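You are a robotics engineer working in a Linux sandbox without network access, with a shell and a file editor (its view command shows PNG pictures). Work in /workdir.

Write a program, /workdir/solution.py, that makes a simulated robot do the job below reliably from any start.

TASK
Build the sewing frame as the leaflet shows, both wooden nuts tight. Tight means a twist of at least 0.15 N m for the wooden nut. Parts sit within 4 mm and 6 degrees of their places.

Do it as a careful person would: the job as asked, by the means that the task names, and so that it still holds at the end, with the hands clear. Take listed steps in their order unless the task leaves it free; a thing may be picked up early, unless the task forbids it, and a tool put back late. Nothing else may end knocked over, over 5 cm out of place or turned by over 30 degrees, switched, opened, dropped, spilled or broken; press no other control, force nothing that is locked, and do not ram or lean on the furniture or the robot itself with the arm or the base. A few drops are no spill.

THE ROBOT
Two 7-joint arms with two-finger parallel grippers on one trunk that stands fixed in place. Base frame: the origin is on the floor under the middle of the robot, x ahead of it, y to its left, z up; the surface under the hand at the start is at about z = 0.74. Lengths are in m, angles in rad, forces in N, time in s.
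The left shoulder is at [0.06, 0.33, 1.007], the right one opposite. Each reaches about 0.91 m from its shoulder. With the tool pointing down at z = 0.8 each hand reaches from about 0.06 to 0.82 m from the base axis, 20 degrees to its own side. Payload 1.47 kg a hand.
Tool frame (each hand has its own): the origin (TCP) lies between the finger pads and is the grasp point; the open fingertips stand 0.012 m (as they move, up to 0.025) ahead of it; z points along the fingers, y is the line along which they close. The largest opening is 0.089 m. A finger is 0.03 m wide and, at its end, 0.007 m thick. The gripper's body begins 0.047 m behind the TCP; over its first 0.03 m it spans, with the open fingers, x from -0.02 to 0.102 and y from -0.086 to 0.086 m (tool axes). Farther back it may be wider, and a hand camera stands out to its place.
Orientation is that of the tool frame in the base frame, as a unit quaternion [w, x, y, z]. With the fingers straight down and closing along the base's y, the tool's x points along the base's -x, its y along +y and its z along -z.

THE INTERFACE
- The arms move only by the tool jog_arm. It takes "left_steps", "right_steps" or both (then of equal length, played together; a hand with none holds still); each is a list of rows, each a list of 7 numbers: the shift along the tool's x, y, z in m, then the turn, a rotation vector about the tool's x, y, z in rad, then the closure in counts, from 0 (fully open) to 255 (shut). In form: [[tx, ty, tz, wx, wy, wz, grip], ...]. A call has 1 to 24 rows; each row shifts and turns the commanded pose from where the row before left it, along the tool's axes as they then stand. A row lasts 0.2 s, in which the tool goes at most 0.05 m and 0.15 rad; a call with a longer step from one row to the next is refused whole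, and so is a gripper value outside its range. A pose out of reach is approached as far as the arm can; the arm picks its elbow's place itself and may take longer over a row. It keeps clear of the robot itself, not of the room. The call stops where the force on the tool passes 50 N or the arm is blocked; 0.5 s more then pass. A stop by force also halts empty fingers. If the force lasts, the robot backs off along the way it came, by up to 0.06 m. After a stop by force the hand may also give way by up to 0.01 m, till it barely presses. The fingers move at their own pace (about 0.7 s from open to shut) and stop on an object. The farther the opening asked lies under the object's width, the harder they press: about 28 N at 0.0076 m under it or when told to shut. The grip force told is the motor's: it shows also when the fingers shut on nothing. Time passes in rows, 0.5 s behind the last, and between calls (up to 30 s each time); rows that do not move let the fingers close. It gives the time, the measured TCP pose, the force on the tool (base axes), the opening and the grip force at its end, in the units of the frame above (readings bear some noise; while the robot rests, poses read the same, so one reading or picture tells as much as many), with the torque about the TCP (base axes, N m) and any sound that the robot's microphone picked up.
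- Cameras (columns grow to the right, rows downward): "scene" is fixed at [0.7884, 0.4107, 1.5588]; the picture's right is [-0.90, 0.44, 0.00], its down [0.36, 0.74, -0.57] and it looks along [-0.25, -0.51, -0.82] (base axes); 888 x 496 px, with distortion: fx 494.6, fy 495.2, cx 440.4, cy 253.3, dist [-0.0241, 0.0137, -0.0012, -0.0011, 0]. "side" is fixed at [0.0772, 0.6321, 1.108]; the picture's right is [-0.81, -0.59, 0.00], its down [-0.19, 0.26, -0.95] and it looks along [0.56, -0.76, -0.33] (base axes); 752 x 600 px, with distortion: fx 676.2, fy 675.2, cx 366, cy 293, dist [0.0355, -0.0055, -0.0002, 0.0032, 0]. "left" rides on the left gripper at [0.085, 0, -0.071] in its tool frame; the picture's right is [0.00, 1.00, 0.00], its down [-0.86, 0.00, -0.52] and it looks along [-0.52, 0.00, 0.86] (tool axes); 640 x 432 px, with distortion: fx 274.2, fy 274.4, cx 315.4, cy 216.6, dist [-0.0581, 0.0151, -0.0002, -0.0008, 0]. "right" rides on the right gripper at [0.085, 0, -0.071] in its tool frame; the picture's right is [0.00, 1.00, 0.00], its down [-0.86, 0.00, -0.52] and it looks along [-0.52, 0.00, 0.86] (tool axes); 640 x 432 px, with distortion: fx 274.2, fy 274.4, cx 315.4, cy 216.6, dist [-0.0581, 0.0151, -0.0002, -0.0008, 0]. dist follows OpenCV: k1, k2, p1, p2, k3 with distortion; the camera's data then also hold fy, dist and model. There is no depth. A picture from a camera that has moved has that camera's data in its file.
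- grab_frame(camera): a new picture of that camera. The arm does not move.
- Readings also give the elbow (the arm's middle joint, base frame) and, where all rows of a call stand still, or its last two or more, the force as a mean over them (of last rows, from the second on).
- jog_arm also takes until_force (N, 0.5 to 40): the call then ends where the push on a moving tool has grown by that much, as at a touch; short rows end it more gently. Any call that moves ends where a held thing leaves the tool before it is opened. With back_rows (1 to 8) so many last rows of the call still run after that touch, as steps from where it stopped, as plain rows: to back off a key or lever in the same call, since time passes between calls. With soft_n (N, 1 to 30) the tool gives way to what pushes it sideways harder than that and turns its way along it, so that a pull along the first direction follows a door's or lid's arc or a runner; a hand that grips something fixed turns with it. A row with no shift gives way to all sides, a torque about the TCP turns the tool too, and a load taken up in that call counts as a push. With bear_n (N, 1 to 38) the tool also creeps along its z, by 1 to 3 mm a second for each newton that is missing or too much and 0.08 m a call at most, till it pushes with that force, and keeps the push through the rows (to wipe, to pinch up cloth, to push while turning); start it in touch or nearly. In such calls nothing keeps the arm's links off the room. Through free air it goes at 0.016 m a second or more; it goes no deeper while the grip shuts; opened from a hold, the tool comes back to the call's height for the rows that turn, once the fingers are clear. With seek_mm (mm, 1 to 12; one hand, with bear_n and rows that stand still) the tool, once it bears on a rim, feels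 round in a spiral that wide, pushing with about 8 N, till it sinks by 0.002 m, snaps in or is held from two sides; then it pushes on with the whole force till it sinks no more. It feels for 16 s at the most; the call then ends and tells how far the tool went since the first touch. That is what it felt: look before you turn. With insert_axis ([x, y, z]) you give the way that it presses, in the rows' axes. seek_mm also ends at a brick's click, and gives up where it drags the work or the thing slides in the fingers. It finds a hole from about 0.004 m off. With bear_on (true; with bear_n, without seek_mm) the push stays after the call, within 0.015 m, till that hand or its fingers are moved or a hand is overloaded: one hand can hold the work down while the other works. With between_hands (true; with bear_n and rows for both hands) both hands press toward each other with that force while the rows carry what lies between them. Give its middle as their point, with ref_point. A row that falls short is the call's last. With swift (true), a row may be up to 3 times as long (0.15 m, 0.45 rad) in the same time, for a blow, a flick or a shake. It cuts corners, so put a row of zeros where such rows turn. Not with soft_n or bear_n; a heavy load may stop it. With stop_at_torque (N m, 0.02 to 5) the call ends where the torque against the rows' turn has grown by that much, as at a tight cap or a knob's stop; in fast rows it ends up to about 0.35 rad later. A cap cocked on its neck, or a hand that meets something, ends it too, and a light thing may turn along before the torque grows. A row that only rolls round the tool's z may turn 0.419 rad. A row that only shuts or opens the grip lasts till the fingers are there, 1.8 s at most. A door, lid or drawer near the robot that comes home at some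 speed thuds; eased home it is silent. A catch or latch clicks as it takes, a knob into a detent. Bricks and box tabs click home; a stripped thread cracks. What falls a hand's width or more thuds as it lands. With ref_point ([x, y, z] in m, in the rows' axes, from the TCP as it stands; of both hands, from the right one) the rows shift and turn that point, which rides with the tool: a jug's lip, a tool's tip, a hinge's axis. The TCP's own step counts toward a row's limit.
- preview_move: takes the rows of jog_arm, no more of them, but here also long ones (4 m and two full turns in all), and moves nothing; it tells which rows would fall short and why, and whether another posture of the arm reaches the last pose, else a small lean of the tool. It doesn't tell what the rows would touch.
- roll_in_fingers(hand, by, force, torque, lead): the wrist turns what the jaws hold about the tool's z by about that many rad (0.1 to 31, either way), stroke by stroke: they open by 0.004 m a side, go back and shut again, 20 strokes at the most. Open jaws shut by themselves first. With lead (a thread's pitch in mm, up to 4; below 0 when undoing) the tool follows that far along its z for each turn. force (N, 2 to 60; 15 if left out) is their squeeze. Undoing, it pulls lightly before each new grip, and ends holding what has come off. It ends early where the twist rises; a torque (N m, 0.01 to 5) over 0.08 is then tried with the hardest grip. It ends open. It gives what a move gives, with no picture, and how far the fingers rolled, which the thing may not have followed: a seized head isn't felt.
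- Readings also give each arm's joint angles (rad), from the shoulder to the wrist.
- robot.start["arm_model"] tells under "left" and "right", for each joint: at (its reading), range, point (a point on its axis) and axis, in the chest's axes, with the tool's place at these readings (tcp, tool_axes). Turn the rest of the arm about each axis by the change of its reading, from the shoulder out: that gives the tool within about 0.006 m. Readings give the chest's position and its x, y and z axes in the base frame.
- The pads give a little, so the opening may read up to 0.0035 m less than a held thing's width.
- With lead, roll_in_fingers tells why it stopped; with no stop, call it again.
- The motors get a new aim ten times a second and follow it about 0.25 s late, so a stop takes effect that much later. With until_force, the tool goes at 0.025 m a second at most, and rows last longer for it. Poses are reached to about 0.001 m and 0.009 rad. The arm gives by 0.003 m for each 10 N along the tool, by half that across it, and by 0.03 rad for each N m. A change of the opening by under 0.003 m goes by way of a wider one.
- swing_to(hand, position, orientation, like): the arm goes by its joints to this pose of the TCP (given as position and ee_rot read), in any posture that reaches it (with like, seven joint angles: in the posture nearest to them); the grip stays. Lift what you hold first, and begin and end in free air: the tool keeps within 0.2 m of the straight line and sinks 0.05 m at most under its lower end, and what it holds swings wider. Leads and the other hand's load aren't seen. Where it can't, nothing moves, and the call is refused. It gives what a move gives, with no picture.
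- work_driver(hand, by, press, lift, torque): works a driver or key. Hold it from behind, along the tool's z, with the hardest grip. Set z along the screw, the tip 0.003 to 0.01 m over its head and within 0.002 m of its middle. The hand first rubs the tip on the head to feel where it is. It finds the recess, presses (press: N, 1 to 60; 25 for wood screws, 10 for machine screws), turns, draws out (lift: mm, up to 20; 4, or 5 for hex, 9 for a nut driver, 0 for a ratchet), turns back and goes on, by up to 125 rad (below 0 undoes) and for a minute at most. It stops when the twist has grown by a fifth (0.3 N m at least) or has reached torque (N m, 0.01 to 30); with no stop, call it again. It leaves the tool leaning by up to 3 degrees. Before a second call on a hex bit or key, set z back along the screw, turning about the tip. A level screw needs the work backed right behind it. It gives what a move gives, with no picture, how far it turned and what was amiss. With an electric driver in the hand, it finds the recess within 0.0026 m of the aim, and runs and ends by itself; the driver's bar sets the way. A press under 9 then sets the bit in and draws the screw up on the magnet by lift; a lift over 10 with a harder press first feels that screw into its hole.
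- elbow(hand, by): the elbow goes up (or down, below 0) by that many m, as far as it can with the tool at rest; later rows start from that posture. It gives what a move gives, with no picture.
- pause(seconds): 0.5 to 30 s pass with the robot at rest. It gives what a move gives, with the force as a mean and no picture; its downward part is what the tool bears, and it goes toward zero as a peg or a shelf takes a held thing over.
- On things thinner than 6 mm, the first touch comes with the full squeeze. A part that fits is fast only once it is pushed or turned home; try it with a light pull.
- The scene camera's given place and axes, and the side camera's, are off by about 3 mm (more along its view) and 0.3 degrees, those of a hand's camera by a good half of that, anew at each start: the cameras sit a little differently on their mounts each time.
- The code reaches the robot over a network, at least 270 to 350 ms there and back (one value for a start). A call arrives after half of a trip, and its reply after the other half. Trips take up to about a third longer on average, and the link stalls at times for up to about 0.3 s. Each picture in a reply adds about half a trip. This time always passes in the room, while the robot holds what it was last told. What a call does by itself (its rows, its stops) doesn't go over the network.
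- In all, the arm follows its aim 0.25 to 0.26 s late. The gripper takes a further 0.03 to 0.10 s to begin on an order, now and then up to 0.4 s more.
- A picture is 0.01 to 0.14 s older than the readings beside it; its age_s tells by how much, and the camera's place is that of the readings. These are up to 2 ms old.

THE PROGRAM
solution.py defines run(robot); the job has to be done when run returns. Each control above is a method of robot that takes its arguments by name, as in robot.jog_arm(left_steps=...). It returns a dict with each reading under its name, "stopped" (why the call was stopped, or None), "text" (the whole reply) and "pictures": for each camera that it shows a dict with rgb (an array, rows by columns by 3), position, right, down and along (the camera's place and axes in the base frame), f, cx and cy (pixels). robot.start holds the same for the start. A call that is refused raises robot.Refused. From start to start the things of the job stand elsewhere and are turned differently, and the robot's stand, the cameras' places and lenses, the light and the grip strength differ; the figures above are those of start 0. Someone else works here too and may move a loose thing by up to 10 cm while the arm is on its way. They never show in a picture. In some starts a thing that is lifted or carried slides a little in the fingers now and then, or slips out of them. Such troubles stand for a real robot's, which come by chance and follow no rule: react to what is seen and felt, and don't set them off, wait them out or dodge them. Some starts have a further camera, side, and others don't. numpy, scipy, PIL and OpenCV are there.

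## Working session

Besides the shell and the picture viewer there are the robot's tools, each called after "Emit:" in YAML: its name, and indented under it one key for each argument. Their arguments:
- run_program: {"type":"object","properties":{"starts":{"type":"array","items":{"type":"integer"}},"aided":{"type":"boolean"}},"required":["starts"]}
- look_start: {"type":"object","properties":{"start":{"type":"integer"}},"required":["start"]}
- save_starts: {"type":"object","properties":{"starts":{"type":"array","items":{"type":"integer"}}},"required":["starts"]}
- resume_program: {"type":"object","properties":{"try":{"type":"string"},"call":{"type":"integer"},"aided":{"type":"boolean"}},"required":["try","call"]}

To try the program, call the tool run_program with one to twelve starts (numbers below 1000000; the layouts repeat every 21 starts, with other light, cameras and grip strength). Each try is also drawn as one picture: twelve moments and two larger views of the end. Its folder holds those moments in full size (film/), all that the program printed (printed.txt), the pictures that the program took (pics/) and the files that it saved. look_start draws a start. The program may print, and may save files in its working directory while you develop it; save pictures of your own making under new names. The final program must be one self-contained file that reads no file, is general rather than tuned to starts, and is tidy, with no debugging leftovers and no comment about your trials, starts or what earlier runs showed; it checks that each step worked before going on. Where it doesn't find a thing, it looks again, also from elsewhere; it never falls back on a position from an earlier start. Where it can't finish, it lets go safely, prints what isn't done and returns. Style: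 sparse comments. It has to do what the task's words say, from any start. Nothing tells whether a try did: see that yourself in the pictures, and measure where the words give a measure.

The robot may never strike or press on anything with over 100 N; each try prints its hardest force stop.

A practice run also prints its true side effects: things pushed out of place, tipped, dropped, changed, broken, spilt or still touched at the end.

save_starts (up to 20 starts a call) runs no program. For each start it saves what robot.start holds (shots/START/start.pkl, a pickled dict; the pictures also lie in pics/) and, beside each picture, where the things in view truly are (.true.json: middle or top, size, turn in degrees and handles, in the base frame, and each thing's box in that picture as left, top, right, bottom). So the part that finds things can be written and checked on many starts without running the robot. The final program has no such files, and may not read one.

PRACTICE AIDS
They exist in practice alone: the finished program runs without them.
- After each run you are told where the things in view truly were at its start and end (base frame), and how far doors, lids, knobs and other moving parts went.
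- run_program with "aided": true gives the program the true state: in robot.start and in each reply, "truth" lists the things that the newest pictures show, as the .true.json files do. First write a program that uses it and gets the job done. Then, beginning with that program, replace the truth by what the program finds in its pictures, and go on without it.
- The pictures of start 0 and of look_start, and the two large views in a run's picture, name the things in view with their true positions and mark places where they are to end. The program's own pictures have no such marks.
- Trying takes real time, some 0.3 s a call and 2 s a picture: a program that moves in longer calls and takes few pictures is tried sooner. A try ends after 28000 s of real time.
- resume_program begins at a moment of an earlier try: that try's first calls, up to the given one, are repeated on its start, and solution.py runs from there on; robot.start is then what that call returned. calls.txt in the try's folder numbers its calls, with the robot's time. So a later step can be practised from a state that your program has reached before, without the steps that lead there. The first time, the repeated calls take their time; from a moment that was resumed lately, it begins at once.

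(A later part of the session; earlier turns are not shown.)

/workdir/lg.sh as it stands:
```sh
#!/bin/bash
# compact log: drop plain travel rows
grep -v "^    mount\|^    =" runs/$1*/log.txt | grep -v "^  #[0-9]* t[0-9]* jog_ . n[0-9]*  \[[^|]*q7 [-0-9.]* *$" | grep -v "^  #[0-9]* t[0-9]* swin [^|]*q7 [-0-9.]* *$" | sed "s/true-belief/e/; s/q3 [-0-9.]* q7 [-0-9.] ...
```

```bash
cd /workdir; cat src/z_dev.py x_drop.py t16.py ed.py dev.py; ls runs | tail -30
```

```text
# ================================================================ development logging
import sys, pickle, time, traceback, functools
_NAMES={'frame bed':'bed','gate strip':'strip','sewing key':'key','cord peg':'peg','wooden nut':'nut','miniature book':'book','frame leaflet':'leaflet'}
_LOG=open('log.txt','w'); _EV=[]; _S={'job':None,'n':0,'truth':[],'pics':0,'t':0}
np.set_printoptions(suppress=True,linewidth=200)
def _p(*a): print(*a,file=_LOG,flush=True)
def _mm(v): return '['+' '.join('%.1f'%(x*1000) for x in v)+']'
def _vs(part):
    c=[t for t in _S['truth'] if _NAMES.get(t['name'],t['name'])==part.kind and 'centre' in t]
    if not c: return ''
    t=min(c,key=lambda t:np.linalg.norm(np.array(t['centre'])-part.middle))
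    per={'nut':45,'upright':90,'peg':1}.get(part.kind,180)
    return '%s true-belief %s yaw %.1f tilt %s/%.1f'%(part.kind,_mm(np.array(t['centre'])-part.middle),wrap(t['yaw']-np.degrees(yaw_of(part.T)),per),t['tilt'],np.degrees(lean_of(part.T)))
class _Proxy:
    def __init__(s,r): s.r=r; s.start=r.start; s.Refused=r.Refused; s.keys=set(r.start)
    def __getattr__(s,name):
        def f(**k):
            _S['n']+=1
            try: r=getattr(s.r,name)(**k)
            except s.r.Refused as e: _p('  #%d %s REFUSED %s'%(_S['n'],name,e)); _S['n']-=1; raise
            if r.get('truth'): _S['truth']=r['truth']
            job=_S['job']
            if name=='grab_frame':
                _S['pics']+=1; _p('  #%d pic%d %s'%(_S['n'],_S['pics'],k['camera'])); return r
            h=k.get('hand') or ('left' if 'left_steps' in k else 'right' if 'right_steps' in k else None)
            if h is None or h+'_position' not in r: _p('  #%d %s'%(_S['n'],name)); return r
            opt={a:b for a,b in k.items() if not a.endswith('_steps') and a not in('hand','like','orientation','position')}
            extra=[l for l in r['text'].split('\n') if l and not l.startswith(('t:','left','right','chest','truth')) and len(l)<400]
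            extra=[l[:260] for l in extra if not l.startswith((' ','{','[','stops so far'))][:4]
            _p('  #%d t%.0f %s %s n%d %s %s F%s M%s w%.1f q3 %.2f q7 %.1f %s'%(_S['n'],r['t'],name[:4],h[0],len(k.get(h+'_steps',[])),opt or '',_mm(r[h+'_position']),r[h+'_force'],r[h+'_moment'],r[h+'_gripper_width']*1000,r[h+'_joint angles'][2],r[h+'_joint angles'][6],' | '.join(extra)))
            return r
        return f
def _snap(tag):
    job=_S['job']
    _EV.append(dict(tag=tag,pics=_S['pics'],n=_S['n'],truth=_S['truth'],parts=[(p.kind,p.T.copy(),p.seat) for p in job.parts],
        side_wall=job.side_wall,hands={h.name:dict(aim=h.aim,closure=h.closure,camera=h.camera,T=h.T,gap=h.gap,mount=h.mount.copy(),held=h.held,load=job.parts.index(h.load) if h.load in job.parts else None) for h in job.hands}))
def _wrap(cls,name):
    g=getattr(cls,name)
    def f(self,*a,**k):
        part=next((x.part if isinstance(x,Plan) else x.load if isinstance(x,Hand) else x for x in a if isinstance(x,(Plan,Part,Hand))),None)
        plan=next((x for x in a if isinstance(x,Plan)),None)
        _p('>',name,part.kind+_mm(part.middle) if part else [x for x in a if isinstance(x,str)] or '','%s cost %.1f lean %.0f w %.0f'%(plan.hand.name,plan.cost,np.degrees(np.arcsin(plan.grip.T[2,0])),plan.grip.width*1000)+'+%.0f'%(plan.grip.spare*1000) if plan else '')
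        try: r=g(self,*a,**k)
        except Trouble as e: _p('< TROUBLE',name,e,_vs(part) if part else ''); _snap(name+'!'); raise
        except Exception: _p('< EXCEPTION',name,traceback.format_exc()); print('EXC',name); _snap(name+'!'); raise
        _p('<',name,_vs(part) if part else '',r if isinstance(r,(bool,str,np.bool_)) else '%.2f'%r if isinstance(r,float) else ''); _snap(name)
        if name in('survey','resurvey','search'):
            for p in self.parts: _p('    =',p.kind,_mm(p.middle),'%.2f'%p.merit,'done'*bool(p.seat),_vs(p)[len(p.kind):])
            for h in self.hands: _p('    mount',_mm(h.mount[:3,3]),_mm(rotvec(h.mount[:3,:3])))
        return r
    setattr(cls,name,f)
for _n in ('survey','study','take','put','insert','relay','resurvey','search','screw','verify','let_go','set_down','inspect','check_tenon','clear_ahead','hand_over','drag'):
    if hasattr(Job,_n): _wrap(Job,_n)
_fit=fit
def fit(part,views,*a,**k):
    T=part.T.copy(); m=part.middle; r=_fit(part,views,*a,**k)
    if sys._getframe(1).f_code.co_name in('track','judged','inspect','side_view','put','nut_height') and 'resurvey' not in (sys._getframe(2).f_code.co_name,sys._getframe(3).f_code.co_name): _p('    fit %.2f l%.2f v%d moved %s %s %s'%(r,likeness(part,views,a[0])[0],len(views),_mm(part.middle-m),np.degrees(rotvec(part.T[:3,:3]@T[:3,:3].T)).round(1),_vs(part))); _snap('fit')
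    return r
_pic=Hand.picture
def _picture(self):
    v=_pic(self); _snap('pic '+self.name)
    if self.load: _p('    held',_vs(self.load))
    return v
Hand.picture=_picture
_init=Job.__init__
def _ini(self,robot): _init(self,robot); _S['job']=self
Job.__init__=_ini
_run=run
def run(robot):
    t=time.process_time()
    pickle.dump({k:v for k,v in robot.start.items() if k not in('pictures','text')},open('start.pkl','wb'))
    try:
        _run(_Proxy(robot))
    except Exception: _p(traceback.format_exc()); print(traceback.format_exc()[-600:])
    finally: _verdict(); pickle.dump(_EV,open('trace.pkl','wb')); _p('cpu',time.process_time()-t,'pics',_S['pics'])


def _verdict():
    try:
        job=_S['job']; truth=[]
        for cam in ('scene','left','right'):
            truth+=[t for t in job.hands[0].robot.r.grab_frame(camera=cam).get('truth') or [] if 'size' in t]
        for e in _EV[::-1][:12]: truth+=[t for t in e['truth'] if t['name'] in('sewing key','gate strip') and t['centre'][2]<0.7745 and t['centre'][2]>0.765]
        if not truth: return
        b=[t for t in truth if t['name']=='frame bed'][0]; B=level(*b['centre'][:2],TABLE,np.radians(b['yaw'])); out=[]
        bed=job.one('bed').T
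        if np.linalg.norm(bed[:2,3]-B[:2,3])<0.002 and abs(wrap(yaw_of(bed)-yaw_of(B)))<0.012: B=level(*B[:3,3],yaw_of(bed))
        for k,r in RECIPES.items():
            for at in r.seats:
                p=carry(B,(np.array(at)+([0,-22,150] if r.base=='crossbar' else 0))*MM+SHAPES[k].middle)
                c=[t for t in truth if _NAMES.get(t['name'],t['name'])==k]
                t=min(c,key=lambda t:np.linalg.norm(t['centre']-p)) if c else None
                out.append((k,1000*np.linalg.norm(t['centre']-p),t['tilt']) if t else (k,999,0))
        bad=[o for o in out if o[1]>3.5 or 5<o[2]<175 or (o[2]>5 and o[0] in('key','peg','upright'))]
        s='VERDICT %s worst %.1f %s'%('BAD' if bad else 'ok',max(o[1] for o in out),[(k,round(d),t) for k,d,t in bad]); print(s); _p(s)
    except Exception: _p(traceback.format_exc())

# forced drops
_D={'takes':0,'plan':None,'arm':False,'rng':None}
_take=Job.take
def _take2(self,plan):
    if _D['rng'] is None:
        _D['rng']=np.random.default_rng(int(1e5*np.abs(self.hands[0].first_view.given).sum()))
        _D['plan']=set(_D['rng'].choice(12,DROP_COUNT,replace=False).tolist()) if DROP_AT is None else set(DROP_AT)
        if DROP_KEYS and not any(np.abs(np.subtract(k,self.hands[0].robot.start['left_position'])).max()<3e-4 for k in DROP_KEYS): _D['plan']=set()
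        _p('DROPS',_D['plan'])
    _take(self,plan)
    n=sum(1 for p in self.parts if p.seat)
    if n in _D['plan']: _D['plan'].remove(n); _D['arm']=True
Job.take=_take2
_follow=Hand.follow
def _follow2(self,poses,**o):
    if _D['arm'] and self.load:
        _D['arm']=False; part=self.load; k=int(_D['rng'].uniform(0,0.9)**1.5*len(poses)); self.load=None
        self.want_gap(self.gap+0.012); wide=self.closure; self.closure=255
        if k>20: _follow(self,poses[:k-20]); poses=poses[k-20:]; k=20
        rows=[]
        for i,T in enumerate(poses[:k+2]):
            step,self.aim=inverse(self.aim)@T,T
            rows.append([*step[:3,3].tolist(),*rotvec(step[:3,:3]).tolist(),255 if i<k else wide])
        self.send('jog_arm',**{self.name+'_steps':rows}); self.closure=255; _follow(self,[self.aim]); self.load=part
        _p('DROP',part.kind,_mm((self.T@self.held)[:3,3]))
        raise Trouble(f'the {part.kind} was dropped on purpose')
    return _follow(self,poses,**o)
Hand.follow=_follow2
from dev import *
import time
class R_: pass
def job_from(run,e):
    r=Run(run); rb=R_(); rb.start=pickle.load(open(r.d+'/start.pkl','rb')); rb.start['pictures']={}
    for h in HANDS:
        j=json.load(open(f'{r.d}/pics/000_{h}.json')) if os.path.exists(f'{r.d}/pics/000_{h}.json') else json.load(open(f'start0/pics/000_{h}.json'))
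        j['rgb']=np.zeros((432,640,3)); rb.start['pictures'][h]=j
    J=Job(rb); e=e(r); J.parts=r.parts(e); J.surveyed=True; J.keep_above=TABLE; J.side_wall=e['side_wall']
    s=[x for x in r.ev if x['tag']=='survey'][0]; J.ground=np.array([p.middle[:2] for p in r.parts(s) if p.kind!='leaflet'])
    for p in J.parts: p.merit=1
    for h in J.hands:
        H=e['hands'][h.name]; h.camera=H['camera']; h.T=h.aim=h.home; h.joints=h.arm.joints(h.home[None])[0][0]
    return J,r
def show(p): return None if p is None else '%s c%.1f w%.0f+%.0f'%(p.hand.name,p.cost,p.grip.width*1e3,p.grip.spare*1e3)
if __name__=='__main__':
    J,r=job_from('019_start3',lambda r:[e for e in r.ev if e['tag']=='take!'][0])
    t=time.time(); print(show(J.plans(J.one('crossbar'),J.seats('crossbar').values())[0]),time.time()-t)
    for run in('019_start3','019_start4','019_start8'):
      for kind in('strip','upright','key','peg'):
        J,r=job_from(run,lambda r:[e for e in r.ev if e['tag']=='survey'][0])
        if kind=='peg': c=J.one('crossbar'); c.T=J.seats('crossbar')[1]; c.seat=1
        part=J.one(kind); part.T=resting(kind,True,TABLE); spots=J.free_spots(part,part.T[2,:3]); seat=J.seats(kind)[1]; out=[]; t=time.time()
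        for T in spots[::5]:
            part.T=T; lift,plan=J.plan_hand_over(part,seat)
            if lift:
                g=lift.hand; g.gap=lift.grip.width; g.held=inverse(lift.grip.T); g.load=part; g.T=part.T@lift.grip.T
                try: M=J.meeting(g,plan.grip); out.append(show(plan)+' M%.2f'%M[2,3])
                except Trouble as e: out.append(str(e))
                g.load=None; g.T=g.home
            else: out.append(show(J.plans(part,[seat])[0]))
        print(run,kind,len(spots),out,'%.1fs'%(time.time()-t))
def sub(f,a,b,n=1):
    f='src/'+[x for x in __import__('os').listdir('src') if x.startswith(f)][0]
    s=open(f).read(); assert a in s,(f,a); open(f,'w').write(s.replace(a,b) if n==0 else s.replace(a,b,n))
def cut(f,a,b,new):
    f='src/'+[x for x in __import__('os').listdir('src') if x.startswith(f)][0]
    s=open(f).read(); i=s.index(a); j=s.index(b,i+1) if b else len(s); open(f,'w').write(s[:i]+new+s[j:])
import glob, pickle, os, json
for f in sorted(glob.glob('/workdir/src/[a-y]_*.py')): exec(compile(open(f).read(), f, 'exec'))
NAMES={'frame bed':'bed','gate strip':'strip','sewing key':'key','cord peg':'peg','wooden nut':'nut','miniature book':'book','frame leaflet':'leaflet'}
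def true_parts(truth):
    out=[]
    for t in truth:
        k=NAMES.get(t['name'],t['name'])
        if k not in SHAPES: continue
        R=rotation(Z*np.radians(t['yaw']))
        p=Part(k,pose(np.array(t['centre'])-R@SHAPES[k].middle,R)); p.tilt=t['tilt']; out.append(p)
    return out
def merge_truth(log):
    out=[]
    for e in log:
        for t in e['truth'] or []:
            if 'size' in t and not any(o['name']==t['name'] and np.linalg.norm(np.subtract(o['centre'],t['centre']))<0.005 for o in out): out.append(t)
    return out
def q2R(q): return Rotation.from_quat([q[1],q[2],q[3],q[0]]).as_matrix()
def log_views(log,mounts=None):
    mounts=mounts or {h:np.eye(4) for h in('left','right','scene','side')}
    V=[]
    for e in log:
        h=e['hand']; f=None
        if h in HANDS: f=Part('fingers',pose(e['last'][h+'_position'],q2R(e['last'][h+'_ee_rot'])),finger_shape(e['last'][h+'_gripper_width']))
        v=View(e['pic'],mounts[h],f); v.tag=e['tag']; v.hand=h; V.append(v)
    return V,mounts
def draw(view,parts,covers=None,s=2,crop=None):
    im=cv2.resize(view.rgb[:,:,::-1].astype(np.uint8),None,fx=s,fy=s,interpolation=cv2.INTER_CUBIC)
    for p in parts:
        e=Edges(view,p,covers if covers is not None else parts,1)
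        for u,o in zip(e.pixels,e.outline):
            cv2.circle(im,tuple(np.rint((u+0.5)*s-0.5).astype(int)),1,(255,0,0) if o else (0,200,0),-1)
    if crop is not None:
        c=np.rint(view.project(crop[0])*s).astype(int); r=crop[1]
        im=cv2.copyMakeBorder(im,r,r,r,r,0); c=np.clip(c,0,[im.shape[1]-2*r,im.shape[0]-2*r]); im=im[c[1]:c[1]+2*r,c[0]:c[0]+2*r]
    return im
def tile(L,n):
    L=list(L)
    while len(L)%n: L.append(np.zeros_like(L[0]))
    return np.vstack([np.hstack(L[i:i+n]) for i in range(0,len(L),n)])
SURVEYS=sorted(glob.glob('/workdir/runs/00[67]_*/log.pkl'))
np.set_printoptions(suppress=True,linewidth=160)
class Run:
    def __init__(s,d):
        s.d=d=glob.glob(f'/workdir/runs/{d}*')[0]
        s.ev=pickle.load(open(d+'/trace.pkl','rb'))
        s.files=[f for f in sorted(glob.glob(d+'/pics/*.png'),key=lambda f:int(os.path.basename(f).split('_')[0])) if not os.path.basename(f).startswith('000') and ('left' in f or 'right' in f)]
        s.pics=[e for e in s.ev if e['tag'].startswith('pic')]
    def parts(s,e): 
        P=[Part(k,T.copy()) for k,T,_ in e['parts']]
        for p,(_,_,d) in zip(P,e['parts']): p.seat=d
        return P
    def last(s,n): return [e for e in s.ev if e['pics']==n][-1]
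    def get(s,n,mount=None):
        e=[e for e in s.pics if e['pics']==n][0]; h=e['tag'][4:]; f=s.files[n-1]; assert h in f
        j=json.load(open(f[:-4]+'.json')); j['rgb']=cv2.imread(f)[:,:,::-1]
        H=e['hands'][h]
        if mount is None: mount=s.ev[-1]['hands'][h]['mount'] if n<7 else H['mount']
        v=View(j,mount,Part('fingers',H['T'],finger_shape(H['gap']))); v.hand=h; v.H=H; v.e=e
        P=s.parts(e); v.load=P[H['load']] if H['load'] is not None else None
        return v,P
022_start17
022_start18
022_start19
022_start3
022_start9
023_start11
023_start12
023_start15
023_start17
023_start19
023_start21
023_start22
023_start23
023_start25
023_start27
023_start29
023_start3
024_start0
025_start22
025_start23
025_start24
025_start26
025_start28
025_start30
025_start31
025_start32
025_start33
025_start34
025_start35
025_start36
```

```bash
cd /workdir; cat runs/025_start31/printed.txt | head -30; ./lg.sh 025_start31 170 | grep -v "^    fit\|^    held" | head -120
```

```text
Trouble: no hand can take the upright.
Trouble: no hand can take the upright.
Trouble: no hand can take the upright.
Trouble: no hand can take the upright.
Trouble: no hand can take the upright.
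Trouble: no hand can take the upright.
Trouble: no hand can take the upright.
Trouble: the nut was dropped on purpose.
Trouble: something is in the way of the nut.
Trouble: the peg was dropped on purpose.
Trouble: the peg isn't where it was.
Trouble: the peg isn't where it was.
Trouble: the peg isn't where it was.
Trouble: the peg isn't where it was.
Trouble: the peg isn't where it was.
Trouble: the peg isn't where it was.
Trouble: the peg isn't where it was.
Trouble: the peg isn't where it was.
Trouble: the peg isn't where it was.
Not fitted: 1 x peg
VERDICT BAD worst 55.6 [('peg', 56, 0)]
> survey  
  #6 pic1 left
  #12 pic2 right
  #17 pic3 left
  #21 pic4 left
  #25 pic5 left
  #32 pic6 right
  #37 pic7 right
  #42 pic8 right
< survey  
DROPS {10, 11, 7}
> take strip[547.3 -28.1 751.0] left cost 1.5 lean 10 w 14+14
  #50 pic9 left
  #52 t115 l n12  5} [547.1 -25.8 779.8] F[-0.5, -1.0, 0.3] w27.6  
  #54 pic10 left
< take strip e [0.0 -0.4 -0.6] yaw 0.1 tilt 1/0.2 
> put strip[547.0 -28.6 800.6] left cost 1.5 lean 10 w 14+14
  #57 pic11 left
  #59 t125 l n7  5} [660.4 -20.3 812.0] F[-1.1, 0.5, -0.5] w14.3  
  #60 t129 l n15  5} [660.4 -20.2 798.3] F[0.3, -0.9, 0.4] w14.3   13 : touch
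< insert strip e [0.6 0.2 0.0] yaw 0.4 tilt 0/0.1 True
< put strip e [0.6 0.2 0.0] yaw 0.4 tilt 0/0.1 
  #63 pic12 left
< inspect strip e [0.8 0.5 0.0] yaw 0.4 tilt 0/0.0 True
> take key[704.1 -231.9 777.0] right cost 2.1 lean 10 w 26+14
  #68 pic13 right
  #70 t151 r n12  5} [702.1 -231.9 804.9] F[-0.4, -0.3, 0.0] w39.7  
< take key e [-0.8 -0.1 -7.2] yaw -0.0 tilt 2/0.2 
> put key[705.8 -231.9 827.2] right cost 2.1 lean 10 w 26+14
  #74 pic14 right
  #76 t160 r n7  5} [693.8 -76.5 820.1] F[1.8, 0.2, -1.1] w26.0  
  #77 t163 r n19  5} [694.3 -76.3 808.8] F[-0.7, -0.7, 0.5] w26.0   12 : touch
  #78 t166 r n8 {'bear_n': 8, 'soft_n': 1, 'insert_axis': [-0.1733792115474457, 4.611552451817586e-09, 0.9848551411264431]} [694.6 -76.8 808.6] F[-0.7, -0.6, 7.4] w26.0  
  #79 t167 r n4  1} [694.0 -77.1 808.6] F[0.5, 0.0, 0.3] w26.0   2 : touch
  #80 t168 r n11  5} [694.1 -77.0 808.6] F[0.9, 0.1, 0.2] w26.0   5 : touch
< insert key e [-0.3 -0.2 -7.5] yaw -0.4 tilt 2/0.4 False
  #81 pic15 right
  #84 pic16 left
< put key e [-1.4 0.1 -7.6] yaw -0.4 tilt 1/0.3 
  #87 pic17 left
  #88 pic18 right
< inspect key e [-0.9 -0.3 0.0] yaw 0.4 tilt 0/0.0 True
> take key[616.2 -230.2 777.0] right cost 2.5 lean 10 w 26+14
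  #92 pic19 right
  #94 t197 r n12  5} [613.5 -229.2 806.7] F[0.1, -0.7, 0.1] w40.1  
< take key e [-0.5 0.1 -0.2] yaw -0.2 tilt 0/0.5 
> put key[616.5 -230.1 827.2] right cost 2.5 lean 10 w 26+14
  #98 pic20 right
  #100 t207 r n7  5} [686.0 32.4 820.3] F[-0.3, 0.8, -0.7] w26.4  
  #102 t212 r n17  5} [689.9 32.5 802.4] F[0.3, 0.3, 0.5] w26.4   17 : touch
< insert key e [-0.4 -0.2 0.0] yaw -0.7 tilt 0/0.4 True
< put key e [-0.4 -0.2 0.0] yaw -0.7 tilt 0/0.4 
  #105 pic21 right
< inspect key e [0.2 -0.2 0.0] yaw -0.6 tilt 0/0.0 True
> take key[660.2 -231.3 777.0] right cost 2.7 lean 10 w 5+14
  #111 pic22 right
  #113 t229 r n12  5} [659.4 -234.0 805.0] F[0.1, 0.3, 0.1] w18.9  
< take key e [-0.2 -0.4 0.3] yaw 0.4 tilt 0/0.2 
> put key[659.2 -230.6 826.7] right cost 2.7 lean 10 w 5+14
  #117 pic23 right
  #119 t240 r n7  5} [694.6 -24.6 818.9] F[-0.6, 0.0, -0.5] w4.5  
  #120 t245 r n18  5} [694.5 -24.2 801.3] F[0.8, -0.6, 0.1] w4.5   17 : touch
< insert key e [0.9 0.1 -0.1] yaw 0.3 tilt 0/0.2 True
< put key e [0.9 0.1 -0.1] yaw 0.3 tilt 0/0.2 
  #123 pic24 right
< inspect key e [1.3 0.1 0.0] yaw 0.4 tilt 0/0.0 True
> clear_ahead  
> relay peg[838.6 76.3 763.0] 
> drag peg[838.6 76.3 763.0] 
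< drag peg e [0.4 0.7 0.0] yaw 0.0 tilt 0/0.0 False
> relay upright[810.1 119.0 828.0] 
> drag upright[810.1 119.0 828.0] 
< drag upright e [-0.1 -0.0 0.0] yaw 4.2 tilt 0/0.0 False
< TROUBLE relay no hand can take the upright upright e [-0.1 -0.0 0.0] yaw 4.2 tilt 0/0.0
< TROUBLE relay no hand can take the upright peg e [0.4 0.7 0.0] yaw 0.0 tilt 0/0.0
< TROUBLE clear_ahead no hand can take the upright 
> resurvey  
  #132 pic25 left
  #136 pic26 left
  #139 pic27 left
  #145 pic28 right
  #150 pic29 right
  #157 pic30 right
< resurvey  
> clear_ahead  
> relay peg[838.5 76.4 763.0] 
> drag peg[838.5 76.4 763.0] 
< drag peg e [0.5 0.6 0.0] yaw 0.0 tilt 0/0.0 False
> relay upright[839.3 208.1 828.0] 
> drag upright[839.3 208.1 828.0] 
< drag upright e [-0.3 0.9 0.0] yaw -32.2 tilt 0/0.0 False
< TROUBLE relay no hand can take the upright upright e [-0.3 0.9 0.0] yaw -32.2 tilt 0/0.0
< TROUBLE relay no hand can take the upright peg e [0.5 0.6 0.0] yaw 0.0 tilt 0/0.0
< TROUBLE clear_ahead no hand can take the upright 
> resurvey  
  #162 pic31 left
  #167 pic32 left
  #172 pic33 left
  #178 pic34 right
  #187 pic35 right
  #193 pic36 right
< resurvey  
> clear_ahead  
> relay peg[838.4 76.6 763.0] 
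> drag peg[838.4 76.6 763.0] 
< drag peg e [0.6 0.4 0.0] yaw 0.0 tilt 0/0.0 False
> relay upright[810.2 118.9 828.0] 
> drag upright[810.2 118.9 828.0] 
< drag upright e [-0.2 0.1 0.0] yaw 4.1 tilt 0/0.0 False
< TROUBLE relay no hand can take the upright upright e [-0.2 0.1 0.0] yaw 4.1 tilt 0/0.0
< TROUBLE relay no hand can take the upright peg e [0.6 0.4 0.0] yaw 0.0 tilt 0/0.0
< TROUBLE clear_ahead no hand can take the upright 
> resurvey  
  #198 pic37 left
  #202 pic38 left
  #204 pic39 left
  #211 pic40 right
  #219 pic41 right
  #225 pic42 right
< resurvey  
```

```bash
cd /workdir; ./lg.sh 025_start31 170 | grep -v "^    fit\|^    held\|pic[0-9]" | awk '/^> check_tenon/{f=1} f' | grep -v "^  #" | head -120; grep "^    =" runs/025_start31/log.txt | head -17
```

```text
> check_tenon upright[838.1 208.9 829.6] 
< check_tenon upright e [1.1 0.0 -1.6] yaw -1.4 tilt 0/0.3 
> take upright[837.9 209.0 829.6] left cost 6.7 lean 30 w 11+14
< take upright e [-1.2 -0.5 -22.2] yaw -0.4 tilt 1/0.4 
> put upright[839.2 208.5 880.2] left cost 6.7 lean 30 w 11+14
< insert upright e [-0.0 2.4 -24.5] yaw -9.0 tilt 2/0.7 False
< insert upright e [0.4 -0.0 -0.2] yaw -2.9 tilt 0/0.4 True
< put upright e [0.4 -0.0 -0.2] yaw -2.9 tilt 0/0.4 
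< inspect upright e [-0.2 0.4 0.0] yaw -2.6 tilt 0/0.0 True
> check_tenon upright[810.3 119.1 828.0] 
< check_tenon upright e [-1.3 -0.2 0.0] yaw -2.5 tilt 0/0.0 
> take upright[811.3 119.2 828.0] left cost 1.5 lean 30 w 11+14
< take upright e [-0.2 -0.6 -0.2] yaw -3.5 tilt 0/0.1 
> put upright[809.2 119.6 876.2] left cost 1.5 lean 30 w 11+14
< insert upright e [-0.9 0.7 -1.3] yaw 0.3 tilt 0/0.2 True
< put upright e [-0.9 0.7 -1.3] yaw 0.3 tilt 0/0.2 
< inspect upright e [-0.6 0.2 0.0] yaw 0.4 tilt 0/0.0 True
> take crossbar[595.1 -36.9 748.0] right cost 4.0 lean 20 w 30+14
< take crossbar e [0.3 -1.3 0.3] yaw 0.1 tilt 0/0.1 
> put crossbar[594.7 -36.7 796.7] right cost 4.0 lean 20 w 30+14
< insert crossbar e [0.9 -0.9 0.2] yaw 0.4 tilt 0/0.0 True
< put crossbar e [0.9 -0.9 0.2] yaw 0.4 tilt 0/0.0 
< inspect crossbar e [1.4 0.1 0.0] yaw 0.4 tilt 0/0.0 True
> take nut[627.3 235.3 747.0] left cost 2.9 lean 0 w 39+14
< take nut e [-0.1 0.1 0.5] yaw 3.6 tilt 0/0.0 
> put nut[626.1 233.9 796.5] left cost 2.9 lean 0 w 39+14
DROP nut [662.3 135.8 975.0]
< TROUBLE put the nut was dropped on purpose nut e [-7.1 -84.9 -49.5] yaw -1.4 tilt 0/0.0
> let_go nut[626.1 233.9 796.5] 
< let_go nut e [-7.1 -84.9 -49.5] yaw -1.4 tilt 0/0.0 
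> resurvey  
< resurvey  
> study nut[542.2 256.6 747.0] 
< study nut e [0.2 0.2 -0.9] yaw -0.8 tilt 0/0.4 0.80
> take nut[541.8 255.8 747.9] left cost 3.4 lean 0 w 39+14
< TROUBLE take something is in the way of the nut nut e [43.0 31.3 -0.9] yaw -4.0 tilt 0/0.4
> resurvey  
< resurvey  
> study nut[585.1 286.7 747.0] 
< study nut e [-0.2 0.2 -0.6] yaw -0.8 tilt 0/1.2 0.77
> take nut[585.2 286.8 747.6] left cost 3.9 lean 0 w 39+14
< take nut e [-0.5 0.4 -0.5] yaw -4.1 tilt 0/1.1 
> put nut[586.5 286.6 796.5] left cost 3.9 lean 0 w 39+14
< insert nut e [-0.2 0.7 -0.5] yaw -4.4 tilt 0/0.1 True
< put nut e [-0.2 0.7 -0.5] yaw -4.4 tilt 0/0.1 
> screw nut[679.2 92.3 923.5] left cost 3.9 lean 0 w 39+14
< screw nut e [0.8 0.6 -0.4] yaw 0.9 tilt 0/0.0 
< inspect nut e [0.8 0.6 -0.4] yaw 0.9 tilt 0/0.0 True
> take nut[618.9 149.1 747.0] right cost 18.2 lean -10 w 39+14
< take nut e [1.1 0.0 -0.3] yaw 2.7 tilt 1/0.3 
> put nut[616.9 148.0 797.3] right cost 18.2 lean -10 w 39+14
< insert nut e [1.7 -1.3 0.2] yaw 2.7 tilt 0/0.2 True
< put nut e [1.7 -1.3 0.2] yaw 2.7 tilt 0/0.2 
> screw nut[685.3 -136.7 922.8] right cost 18.2 lean -10 w 39+14
< screw nut e [1.6 -0.2 0.3] yaw 0.4 tilt 0/0.0 
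< inspect nut e [1.6 -0.2 0.3] yaw 0.4 tilt 0/0.0 True
> take peg[517.3 -278.9 763.0] right cost 0.8 lean 10 w 16+14
< take peg e [0.4 -0.4 0.4] yaw 0.2 tilt 1/0.2 
> put peg[517.6 -277.6 812.6] right cost 0.8 lean 10 w 16+14
< insert peg e [-0.1 -1.4 -0.1] yaw 0.4 tilt 1/0.1 True
< put peg e [-0.1 -1.4 -0.1] yaw 0.4 tilt 1/0.1 
< inspect peg e [-0.6 -0.4 0.0] yaw 0.3 tilt 0/0.0 True
> take peg[562.7 -227.1 763.0] right cost 2.4 lean -10 w 16+14
< take peg e [-0.1 0.1 -0.1] yaw 0.0 tilt 1/0.1 
> put peg[564.1 -227.1 813.1] right cost 2.4 lean -10 w 16+14
DROP peg [597.1 -188.0 1001.1]
< TROUBLE put the peg was dropped on purpose peg e [117.9 205.1 89.9] yaw 0.0 tilt 0/0.1
> let_go peg[564.1 -227.1 813.1] 
< let_go peg e [117.9 205.1 89.9] yaw 0.0 tilt 0/0.1 
> resurvey  
< resurvey  
> study peg[838.3 76.6 763.0] 
< study peg e [0.3 0.9 0.0] yaw 0.0 tilt 0/0.0 0.88
> take peg[838.7 76.1 763.0] left cost 5.9 lean 40 w 16+14
< take peg e [-0.5 0.7 0.2] yaw 0.2 tilt 0/0.0 
> put peg[838.5 76.3 811.8] left cost 5.9 lean 40 w 16+14
< insert peg e [-0.2 0.6 -0.2] yaw 0.3 tilt 1/0.2 True
< put peg e [-0.2 0.6 -0.2] yaw 0.3 tilt 1/0.2 
< inspect peg e [0.6 0.4 0.0] yaw 0.2 tilt 0/0.0 True
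> study peg[976.5 -220.3 763.0] 
< study peg e [-299.0 201.8 140.0] yaw 0.0 tilt 0/0.0 0.15
> resurvey  
< resurvey  
> study peg[977.6 -223.0 793.0] 
< study peg e [-298.8 208.2 110.0] yaw 0.0 tilt 0/0.0 0.15
> resurvey  
< resurvey  
> study peg[945.4 394.3 771.6] 
< study peg e [-265.7 -364.0 127.8] yaw -0.2 tilt 0/66.6 0.15
> resurvey  
< resurvey  
> study peg[976.6 -220.3 763.0] 
< study peg e [-298.9 202.6 140.0] yaw 0.0 tilt 0/0.0 0.15
> resurvey  
< resurvey  
> study peg[973.2 -223.5 793.0] 
< study peg e [-287.5 208.8 110.0] yaw 0.0 tilt 0/0.0 0.15
> resurvey  
< resurvey  
> study peg[936.4 390.5 774.2] 
< study peg e [-257.5 -357.7 126.1] yaw 0.2 tilt 0/82.5 0.15
> resurvey  
< resurvey  
> study peg[655.3 308.9 762.3] 
< study peg e [25.2 -277.2 142.8] yaw 0.4 tilt 0/87.9 0.24
> resurvey  
< resurvey  
> study peg[934.4 390.6 753.2] 
< study peg e [-251.1 -360.5 157.3] yaw -0.1 tilt 1/31.7 0.15
> resurvey  
< resurvey  
> study peg[893.8 97.9 757.8] 
< study peg e [-215.0 -65.8 150.8] yaw -0.0 tilt 0/1.4 0.26
VERDICT BAD worst 55.6 [('peg', 56, 0)]
cpu 245.925327521 pics 208
    = bed [704.6 -21.8 755.0] 0.77   true-belief [0.4 -0.2 0.0] yaw 0.4 tilt 0/0.0
    = leaflet [982.9 -4.4 872.5] 0.71  
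    = peg block [726.1 -233.8 757.0] 0.89   true-belief [0.9 0.8 0.0] yaw 0.5 tilt 0/0.0
    = upright block [744.9 184.6 755.0] 0.82  
    = crossbar [595.3 -37.0 748.0] 0.75   true-belief [0.7 0.0 0.0] yaw 0.2 tilt 0/0.0
    = upright [810.1 119.0 828.0] 0.79   true-belief [-0.1 -0.0 0.0] yaw 4.2 tilt 0/0.0
    = upright [839.1 208.2 828.0] 0.74   true-belief [-0.1 0.8 0.0] yaw -32.3 tilt 0/0.0
    = strip [547.3 -28.1 751.0] 0.82   true-belief [0.7 0.1 0.0] yaw -0.2 tilt 0/0.0
    = book [685.3 314.0 749.0] 0.73  
    = nut [627.2 235.3 747.0] 0.92   true-belief [-0.2 -0.3 0.0] yaw 12.7 tilt 0/0.0
    = nut [542.4 256.3 747.0] 0.89   true-belief [-0.4 -0.3 0.0] yaw -0.4 tilt 0/0.0
    = key [704.1 -231.9 777.0] 0.74   true-belief [0.9 -0.1 0.0] yaw -1.0 tilt 0/0.0
    = key [660.2 -231.3 777.0] 0.72   true-belief [0.8 0.3 0.0] yaw 0.5 tilt 0/0.0
    = key [616.2 -230.2 777.0] 0.68   true-belief [0.8 0.2 0.0] yaw 1.0 tilt 0/0.0
    = peg [517.3 -278.8 763.0] 0.81   true-belief [1.7 -0.2 0.0] yaw 0.0 tilt 0/0.0
    = peg [838.6 76.3 763.0] 0.80   true-belief [0.4 0.7 0.0] yaw 0.0 tilt 0/0.0
    = peg [562.6 -227.5 763.0] 0.74   true-belief [1.4 0.5 0.0] yaw 0.0 tilt 0/0.0
```

```bash
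cd /workdir; cat runs/025_start33/printed.txt | head -30; ./lg.sh 025_start33 170 | grep -v "^    fit\|^    held\|pic[0-9]" | grep -v "^  #" | head -150; grep "^    =" runs/025_start33/log.txt | head -17
```

```text
Trouble: the strip was dropped on purpose.
Trouble: the nut isn't where it was.
Trouble: no hand can take the peg.
Trouble: no hand can take the peg.
Trouble: no hand can take the peg.
Trouble: no hand can take the peg.
Trouble: no hand can take the peg.
Trouble: no hand can take the peg.
Trouble: the upright was dropped on purpose.
Trouble: the hands didn't meet well.
EXC resurvey
Trouble: zero-size array to reduction operation maximum which has no identity.
EXC resurvey
Trouble: zero-size array to reduction operation maximum which has no identity.
Trouble: the crossbar doesn't look seated.
Trouble: the crossbar isn't where it was.
Trouble: the nut doesn't look seated.
Trouble: the nut was dropped on purpose.
Trouble: no hand can take the peg.
Trouble: no hand can take the peg.
Trouble: no hand can take the peg.
Trouble: no hand can take the peg.
Trouble: no hand can take the peg.
Trouble: no hand can take the peg.
Trouble: no hand can take the peg.
Trouble: no hand can take the peg.
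Trouble: no hand can take the peg.
Trouble: no hand can take the peg.
Trouble: no hand can take the peg.
Not fitted: 2 x peg
> survey  
< survey  
DROPS {8, 0, 5}
> take strip[544.9 -150.9 751.0] right cost 3.1 lean 10 w 14+14
< take strip e [-0.4 1.1 0.6] yaw 0.4 tilt 0/0.1 
> put strip[545.4 -153.1 800.4] right cost 3.1 lean 10 w 14+14
DROP strip [624.6 -114.7 800.6]
< TROUBLE put the strip was dropped on purpose strip e [-29.4 20.1 -53.4] yaw -2.6 tilt 90/0.1
> let_go strip[545.4 -153.1 800.4] 
< let_go strip e [-29.4 20.1 -53.4] yaw -2.6 tilt 90/0.1 
> resurvey  
< resurvey  
> study strip[518.9 -134.0 751.0] 
< study strip e [1.0 1.0 -1.8] yaw 0.4 tilt 90/38.0 0.57
> relay strip[515.0 -134.0 748.8] 
> drag strip[515.0 -134.0 748.8] 
< drag strip e [1.0 1.0 -1.8] yaw 0.4 tilt 90/38.0 False
> relay crossbar[606.2 -35.9 748.0] 
> drag crossbar[606.2 -35.9 748.0] 
> study crossbar[596.5 -53.4 748.0] 
< study crossbar e [-0.9 -0.9 0.0] yaw 0.2 tilt 0/0.0 0.62
< drag crossbar e [-0.9 -0.9 0.0] yaw 0.2 tilt 0/0.0 True
< relay crossbar e [-0.9 -0.9 0.0] yaw 0.2 tilt 0/0.0 
< relay strip e [1.0 1.0 -1.8] yaw 0.4 tilt 90/38.0 
> study strip[515.0 -134.0 748.8] 
< study strip e [-0.1 0.8 -0.3] yaw 0.5 tilt 90/87.3 0.84
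> take strip[516.1 -133.8 747.3] left cost 4.0 lean 0 w 22+14
< take strip e [-0.3 -0.1 -0.6] yaw -0.3 tilt 90/87.5 
> hand_over strip[514.3 -133.9 796.6] right cost 4.3 lean 0 w 14+14
< hand_over strip e [0.2 2.4 -1.2] yaw -0.3 tilt 150/27.7 
> put strip[581.8 60.6 985.2] right cost 4.3 lean 0 w 14+14
< insert strip e [0.4 -2.1 -1.9] yaw -0.3 tilt 178/0.1 True
< put strip e [0.4 -2.1 -1.9] yaw -0.3 tilt 178/0.1 
< inspect strip e [-0.8 -2.0 0.0] yaw -0.1 tilt 180/0.0 True
> take key[534.4 -303.5 777.0] right cost 2.2 lean 0 w 26+14
< take key e [0.1 -0.1 0.2] yaw 0.7 tilt 0/0.1 
> put key[531.9 -304.9 827.8] right cost 2.2 lean 0 w 26+14
< insert key e [0.1 0.8 0.1] yaw 1.0 tilt 0/0.2 True
< put key e [0.1 0.8 0.1] yaw 1.0 tilt 0/0.2 
< inspect key e [-0.2 1.3 0.0] yaw 0.9 tilt 0/0.0 True
> take key[622.1 -311.9 777.0] right cost 2.9 lean 0 w 5+14
< take key e [0.1 0.9 0.1] yaw 0.2 tilt 0/0.2 
> put key[620.9 -313.9 827.9] right cost 2.9 lean 0 w 5+14
< insert key e [-0.7 1.1 -0.1] yaw -0.3 tilt 0/0.1 True
< put key e [-0.7 1.1 -0.1] yaw -0.3 tilt 0/0.1 
< inspect key e [-0.8 1.0 0.0] yaw -0.1 tilt 0/0.0 True
> take key[578.2 -307.7 777.0] right cost 2.7 lean 10 w 5+14
< take key e [-0.3 1.7 0.3] yaw -0.0 tilt 0/0.0 
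> put key[579.3 -311.7 827.7] right cost 2.7 lean 10 w 5+14
< insert key e [1.6 1.4 -0.2] yaw -0.1 tilt 1/0.4 True
< put key e [1.6 1.4 -0.2] yaw -0.1 tilt 1/0.4 
< inspect key e [-1.7 1.4 0.0] yaw -0.0 tilt 0/0.0 True
> clear_ahead  
> relay nut[835.2 -45.9 747.0] 
> drag nut[835.2 -45.9 747.0] 
> study nut[824.9 -28.8 747.0] 
< study nut e [-285.1 31.9 0.0] yaw -14.3 tilt 0/0.0 0.15
< TROUBLE drag the nut isn't where it was nut e [-285.1 31.9 0.0] yaw -14.3 tilt 0/0.0
< TROUBLE relay the nut isn't where it was nut e [-285.1 31.9 0.0] yaw -14.3 tilt 0/0.0
< TROUBLE clear_ahead the nut isn't where it was 
> resurvey  
< resurvey  
> clear_ahead  
> relay peg[914.2 83.5 754.6] 
> drag peg[914.2 83.5 754.6] 
< drag peg e [-94.2 -193.5 8.4] yaw 0.0 tilt 0/65.1 False
< TROUBLE relay no hand can take the peg peg e [-94.2 -193.5 8.4] yaw 0.0 tilt 0/65.1
< TROUBLE clear_ahead no hand can take the peg 
> resurvey  
< resurvey  
> clear_ahead  
> relay peg[912.5 83.0 761.2] 
> drag peg[912.5 83.0 761.2] 
< drag peg e [-92.5 -193.0 1.8] yaw -0.3 tilt 0/77.8 False
< TROUBLE relay no hand can take the peg peg e [-92.5 -193.0 1.8] yaw -0.3 tilt 0/77.8
< TROUBLE clear_ahead no hand can take the peg 
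> resurvey  
< resurvey  
> clear_ahead  
> relay peg[916.6 111.0 760.7] 
> drag peg[916.6 111.0 760.7] 
< drag peg e [-96.6 -221.0 2.3] yaw 0.0 tilt 0/0.7 False
< TROUBLE relay no hand can take the peg peg e [-96.6 -221.0 2.3] yaw 0.0 tilt 0/0.7
< TROUBLE clear_ahead no hand can take the peg 
> resurvey  
< resurvey  
> clear_ahead  
> relay peg[912.4 95.3 778.4] 
> drag peg[912.4 95.3 778.4] 
< drag peg e [-92.4 -205.3 -15.4] yaw 0.2 tilt 0/80.7 False
< TROUBLE relay no hand can take the peg peg e [-92.4 -205.3 -15.4] yaw 0.2 tilt 0/80.7
< TROUBLE clear_ahead no hand can take the peg 
> resurvey  
< resurvey  
> clear_ahead  
> relay peg[912.1 82.7 761.2] 
> drag peg[912.1 82.7 761.2] 
< drag peg e [-92.1 -192.7 1.8] yaw 0.2 tilt 0/76.4 False
< TROUBLE relay no hand can take the peg peg e [-92.1 -192.7 1.8] yaw 0.2 tilt 0/76.4
< TROUBLE clear_ahead no hand can take the peg 
> resurvey  
< resurvey  
> clear_ahead  
> relay peg[917.4 110.9 760.4] 
> drag peg[917.4 110.9 760.4] 
< drag peg e [-97.4 -220.9 2.6] yaw 0.0 tilt 0/0.3 False
< TROUBLE relay no hand can take the peg peg e [-97.4 -220.9 2.6] yaw 0.0 tilt 0/0.3
< TROUBLE clear_ahead no hand can take the peg 
> resurvey  
< resurvey  
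> study upright[613.7 175.8 828.0] 
< study upright e [-0.3 -0.9 0.0] yaw 42.7 tilt 0/0.0 0.64
> check_tenon upright[613.3 176.9 828.0] 
< check_tenon upright e [-0.6 -0.0 0.0] yaw 3.1 tilt 0/0.0 
> take upright[613.6 176.0 828.0] right cost 8.5 lean 30 w 11+8
< take upright e [0.4 1.7 0.2] yaw 3.2 tilt 0/0.1 
> put upright[613.6 174.3 878.8] right cost 8.5 lean 30 w 11+8
< insert upright e [1.4 1.2 -0.7] yaw 0.8 tilt 1/0.3 True
< put upright e [1.4 1.2 -0.7] yaw 0.8 tilt 1/0.3 
< inspect upright e [-0.3 1.2 0.0] yaw 0.8 tilt 0/0.0 True
> check_tenon upright[574.6 230.2 828.0] 
< check_tenon upright e [0.5 -0.5 0.0] yaw 1.2 tilt 0/0.0 
> take upright[573.5 231.5 828.0] left cost 0.6 lean 10 w 11+14
< take upright e [-1.0 -0.1 0.0] yaw 1.2 tilt 0/0.2 
> put upright[574.0 231.1 878.0] left cost 0.6 lean 10 w 11+14
DROP upright [605.5 173.1 845.1]
< TROUBLE put the upright was dropped on purpose upright e [125.0 5.9 -123.0] yaw -1.8 tilt 89/0.2
> let_go upright[574.0 231.1 878.0] 
< let_go upright e [125.0 5.9 -123.0] yaw -1.8 tilt 89/0.2 
> resurvey  
< resurvey  
> study upright[699.4 236.7 755.5] 
< study upright e [0.2 0.0 -0.1] yaw -0.5 tilt 89/89.4 0.63
> take upright[698.8 237.0 755.1] left cost 3.9 lean 80 w 30+14
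< take upright e [0.1 0.2 -0.3] yaw 1.9 tilt 89/89.3 
> hand_over upright[698.9 236.8 804.3] right cost 4.5 lean 20 w 11+14
< TROUBLE hand_over the hands didn't meet well upright e [1.6 2.3 -3.0] yaw 0.5 tilt 38/38.0
> let_go upright[566.4 -97.3 872.0] 
> set_down upright[567.1 -94.5 909.4] 
< set_down upright e [2.7 1.0 0.2] yaw -0.1 tilt 89/90.0 
< let_go upright e [2.7 1.0 0.2] yaw -0.1 tilt 89/90.0 
> resurvey  
< EXCEPTION resurvey Traceback (most recent call last):
  File "solution.py", line 2003, in f
    try: r=g(self,*a,**k)
           ~^^^^^^^^^^^^^
  File "solution.py", line 1359, in resurvey
    if not self.track(bed, views, on_table(0.004, 0.02)):
           ~~~~~~~~~~^^^^^^^^^^^^^^^^^^^^^^^^^^^^^^^^^^^
  File "solution.py", line 1412, in track
    = bed [711.9 -95.9 755.0] 0.64   true-belief [-0.9 -0.1 0.0] yaw -0.1 tilt 0/0.0
    = leaflet [993.6 -42.6 872.5] 0.61  
    = peg block [643.7 -316.2 757.0] 0.87   true-belief [-0.7 0.2 0.0] yaw -0.2 tilt 0/0.0
    = upright block [745.3 134.7 755.0] 0.78  
    = crossbar [606.1 -35.6 748.0] 0.75   true-belief [-0.1 0.6 0.0] yaw -0.3 tilt 0/0.0
    = upright [574.4 230.6 828.0] 0.65   true-belief [-0.4 0.4 0.0] yaw 4.3 tilt 0/0.0
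    = upright [613.7 176.1 828.0] 0.64   true-belief [-0.7 -0.1 0.0] yaw 42.4 tilt 0/0.0
    = strip [544.9 -150.9 751.0] 0.92   true-belief [-0.9 0.9 0.0] yaw -0.4 tilt 0/0.0
    = book [685.3 264.1 749.0] 0.78  
    = nut [532.3 -5.6 747.0] 0.97   true-belief [-0.3 0.6 0.0] yaw 0.1 tilt 0/0.0
    = nut [835.1 -46.0 747.0] 0.94   true-belief [-0.1 -0.0 0.0] yaw -0.3 tilt 0/0.0
    = key [578.0 -308.9 777.0] 0.69   true-belief [-1.0 -0.1 0.0] yaw 1.2 tilt 0/0.0
    = key [534.3 -304.2 777.0] 0.66   true-belief [-0.3 0.2 0.0] yaw 2.9 tilt 0/0.0
    = key [621.8 -313.2 777.0] 0.55   true-belief [-0.8 0.2 0.0] yaw 0.8 tilt 0/0.0
    = peg [820.9 -109.9 763.0] 0.71   true-belief [-0.9 -0.1 0.0] yaw 0.0 tilt 0/0.0
    = peg [606.4 -245.0 763.0] 0.67   true-belief [-0.4 -0.0 0.0] yaw 0.0 tilt 0/0.0
    = peg [503.0 -131.6 763.0] 0.63   true-belief [-0.0 0.6 0.0] yaw 0.0 tilt 0/0.0
```

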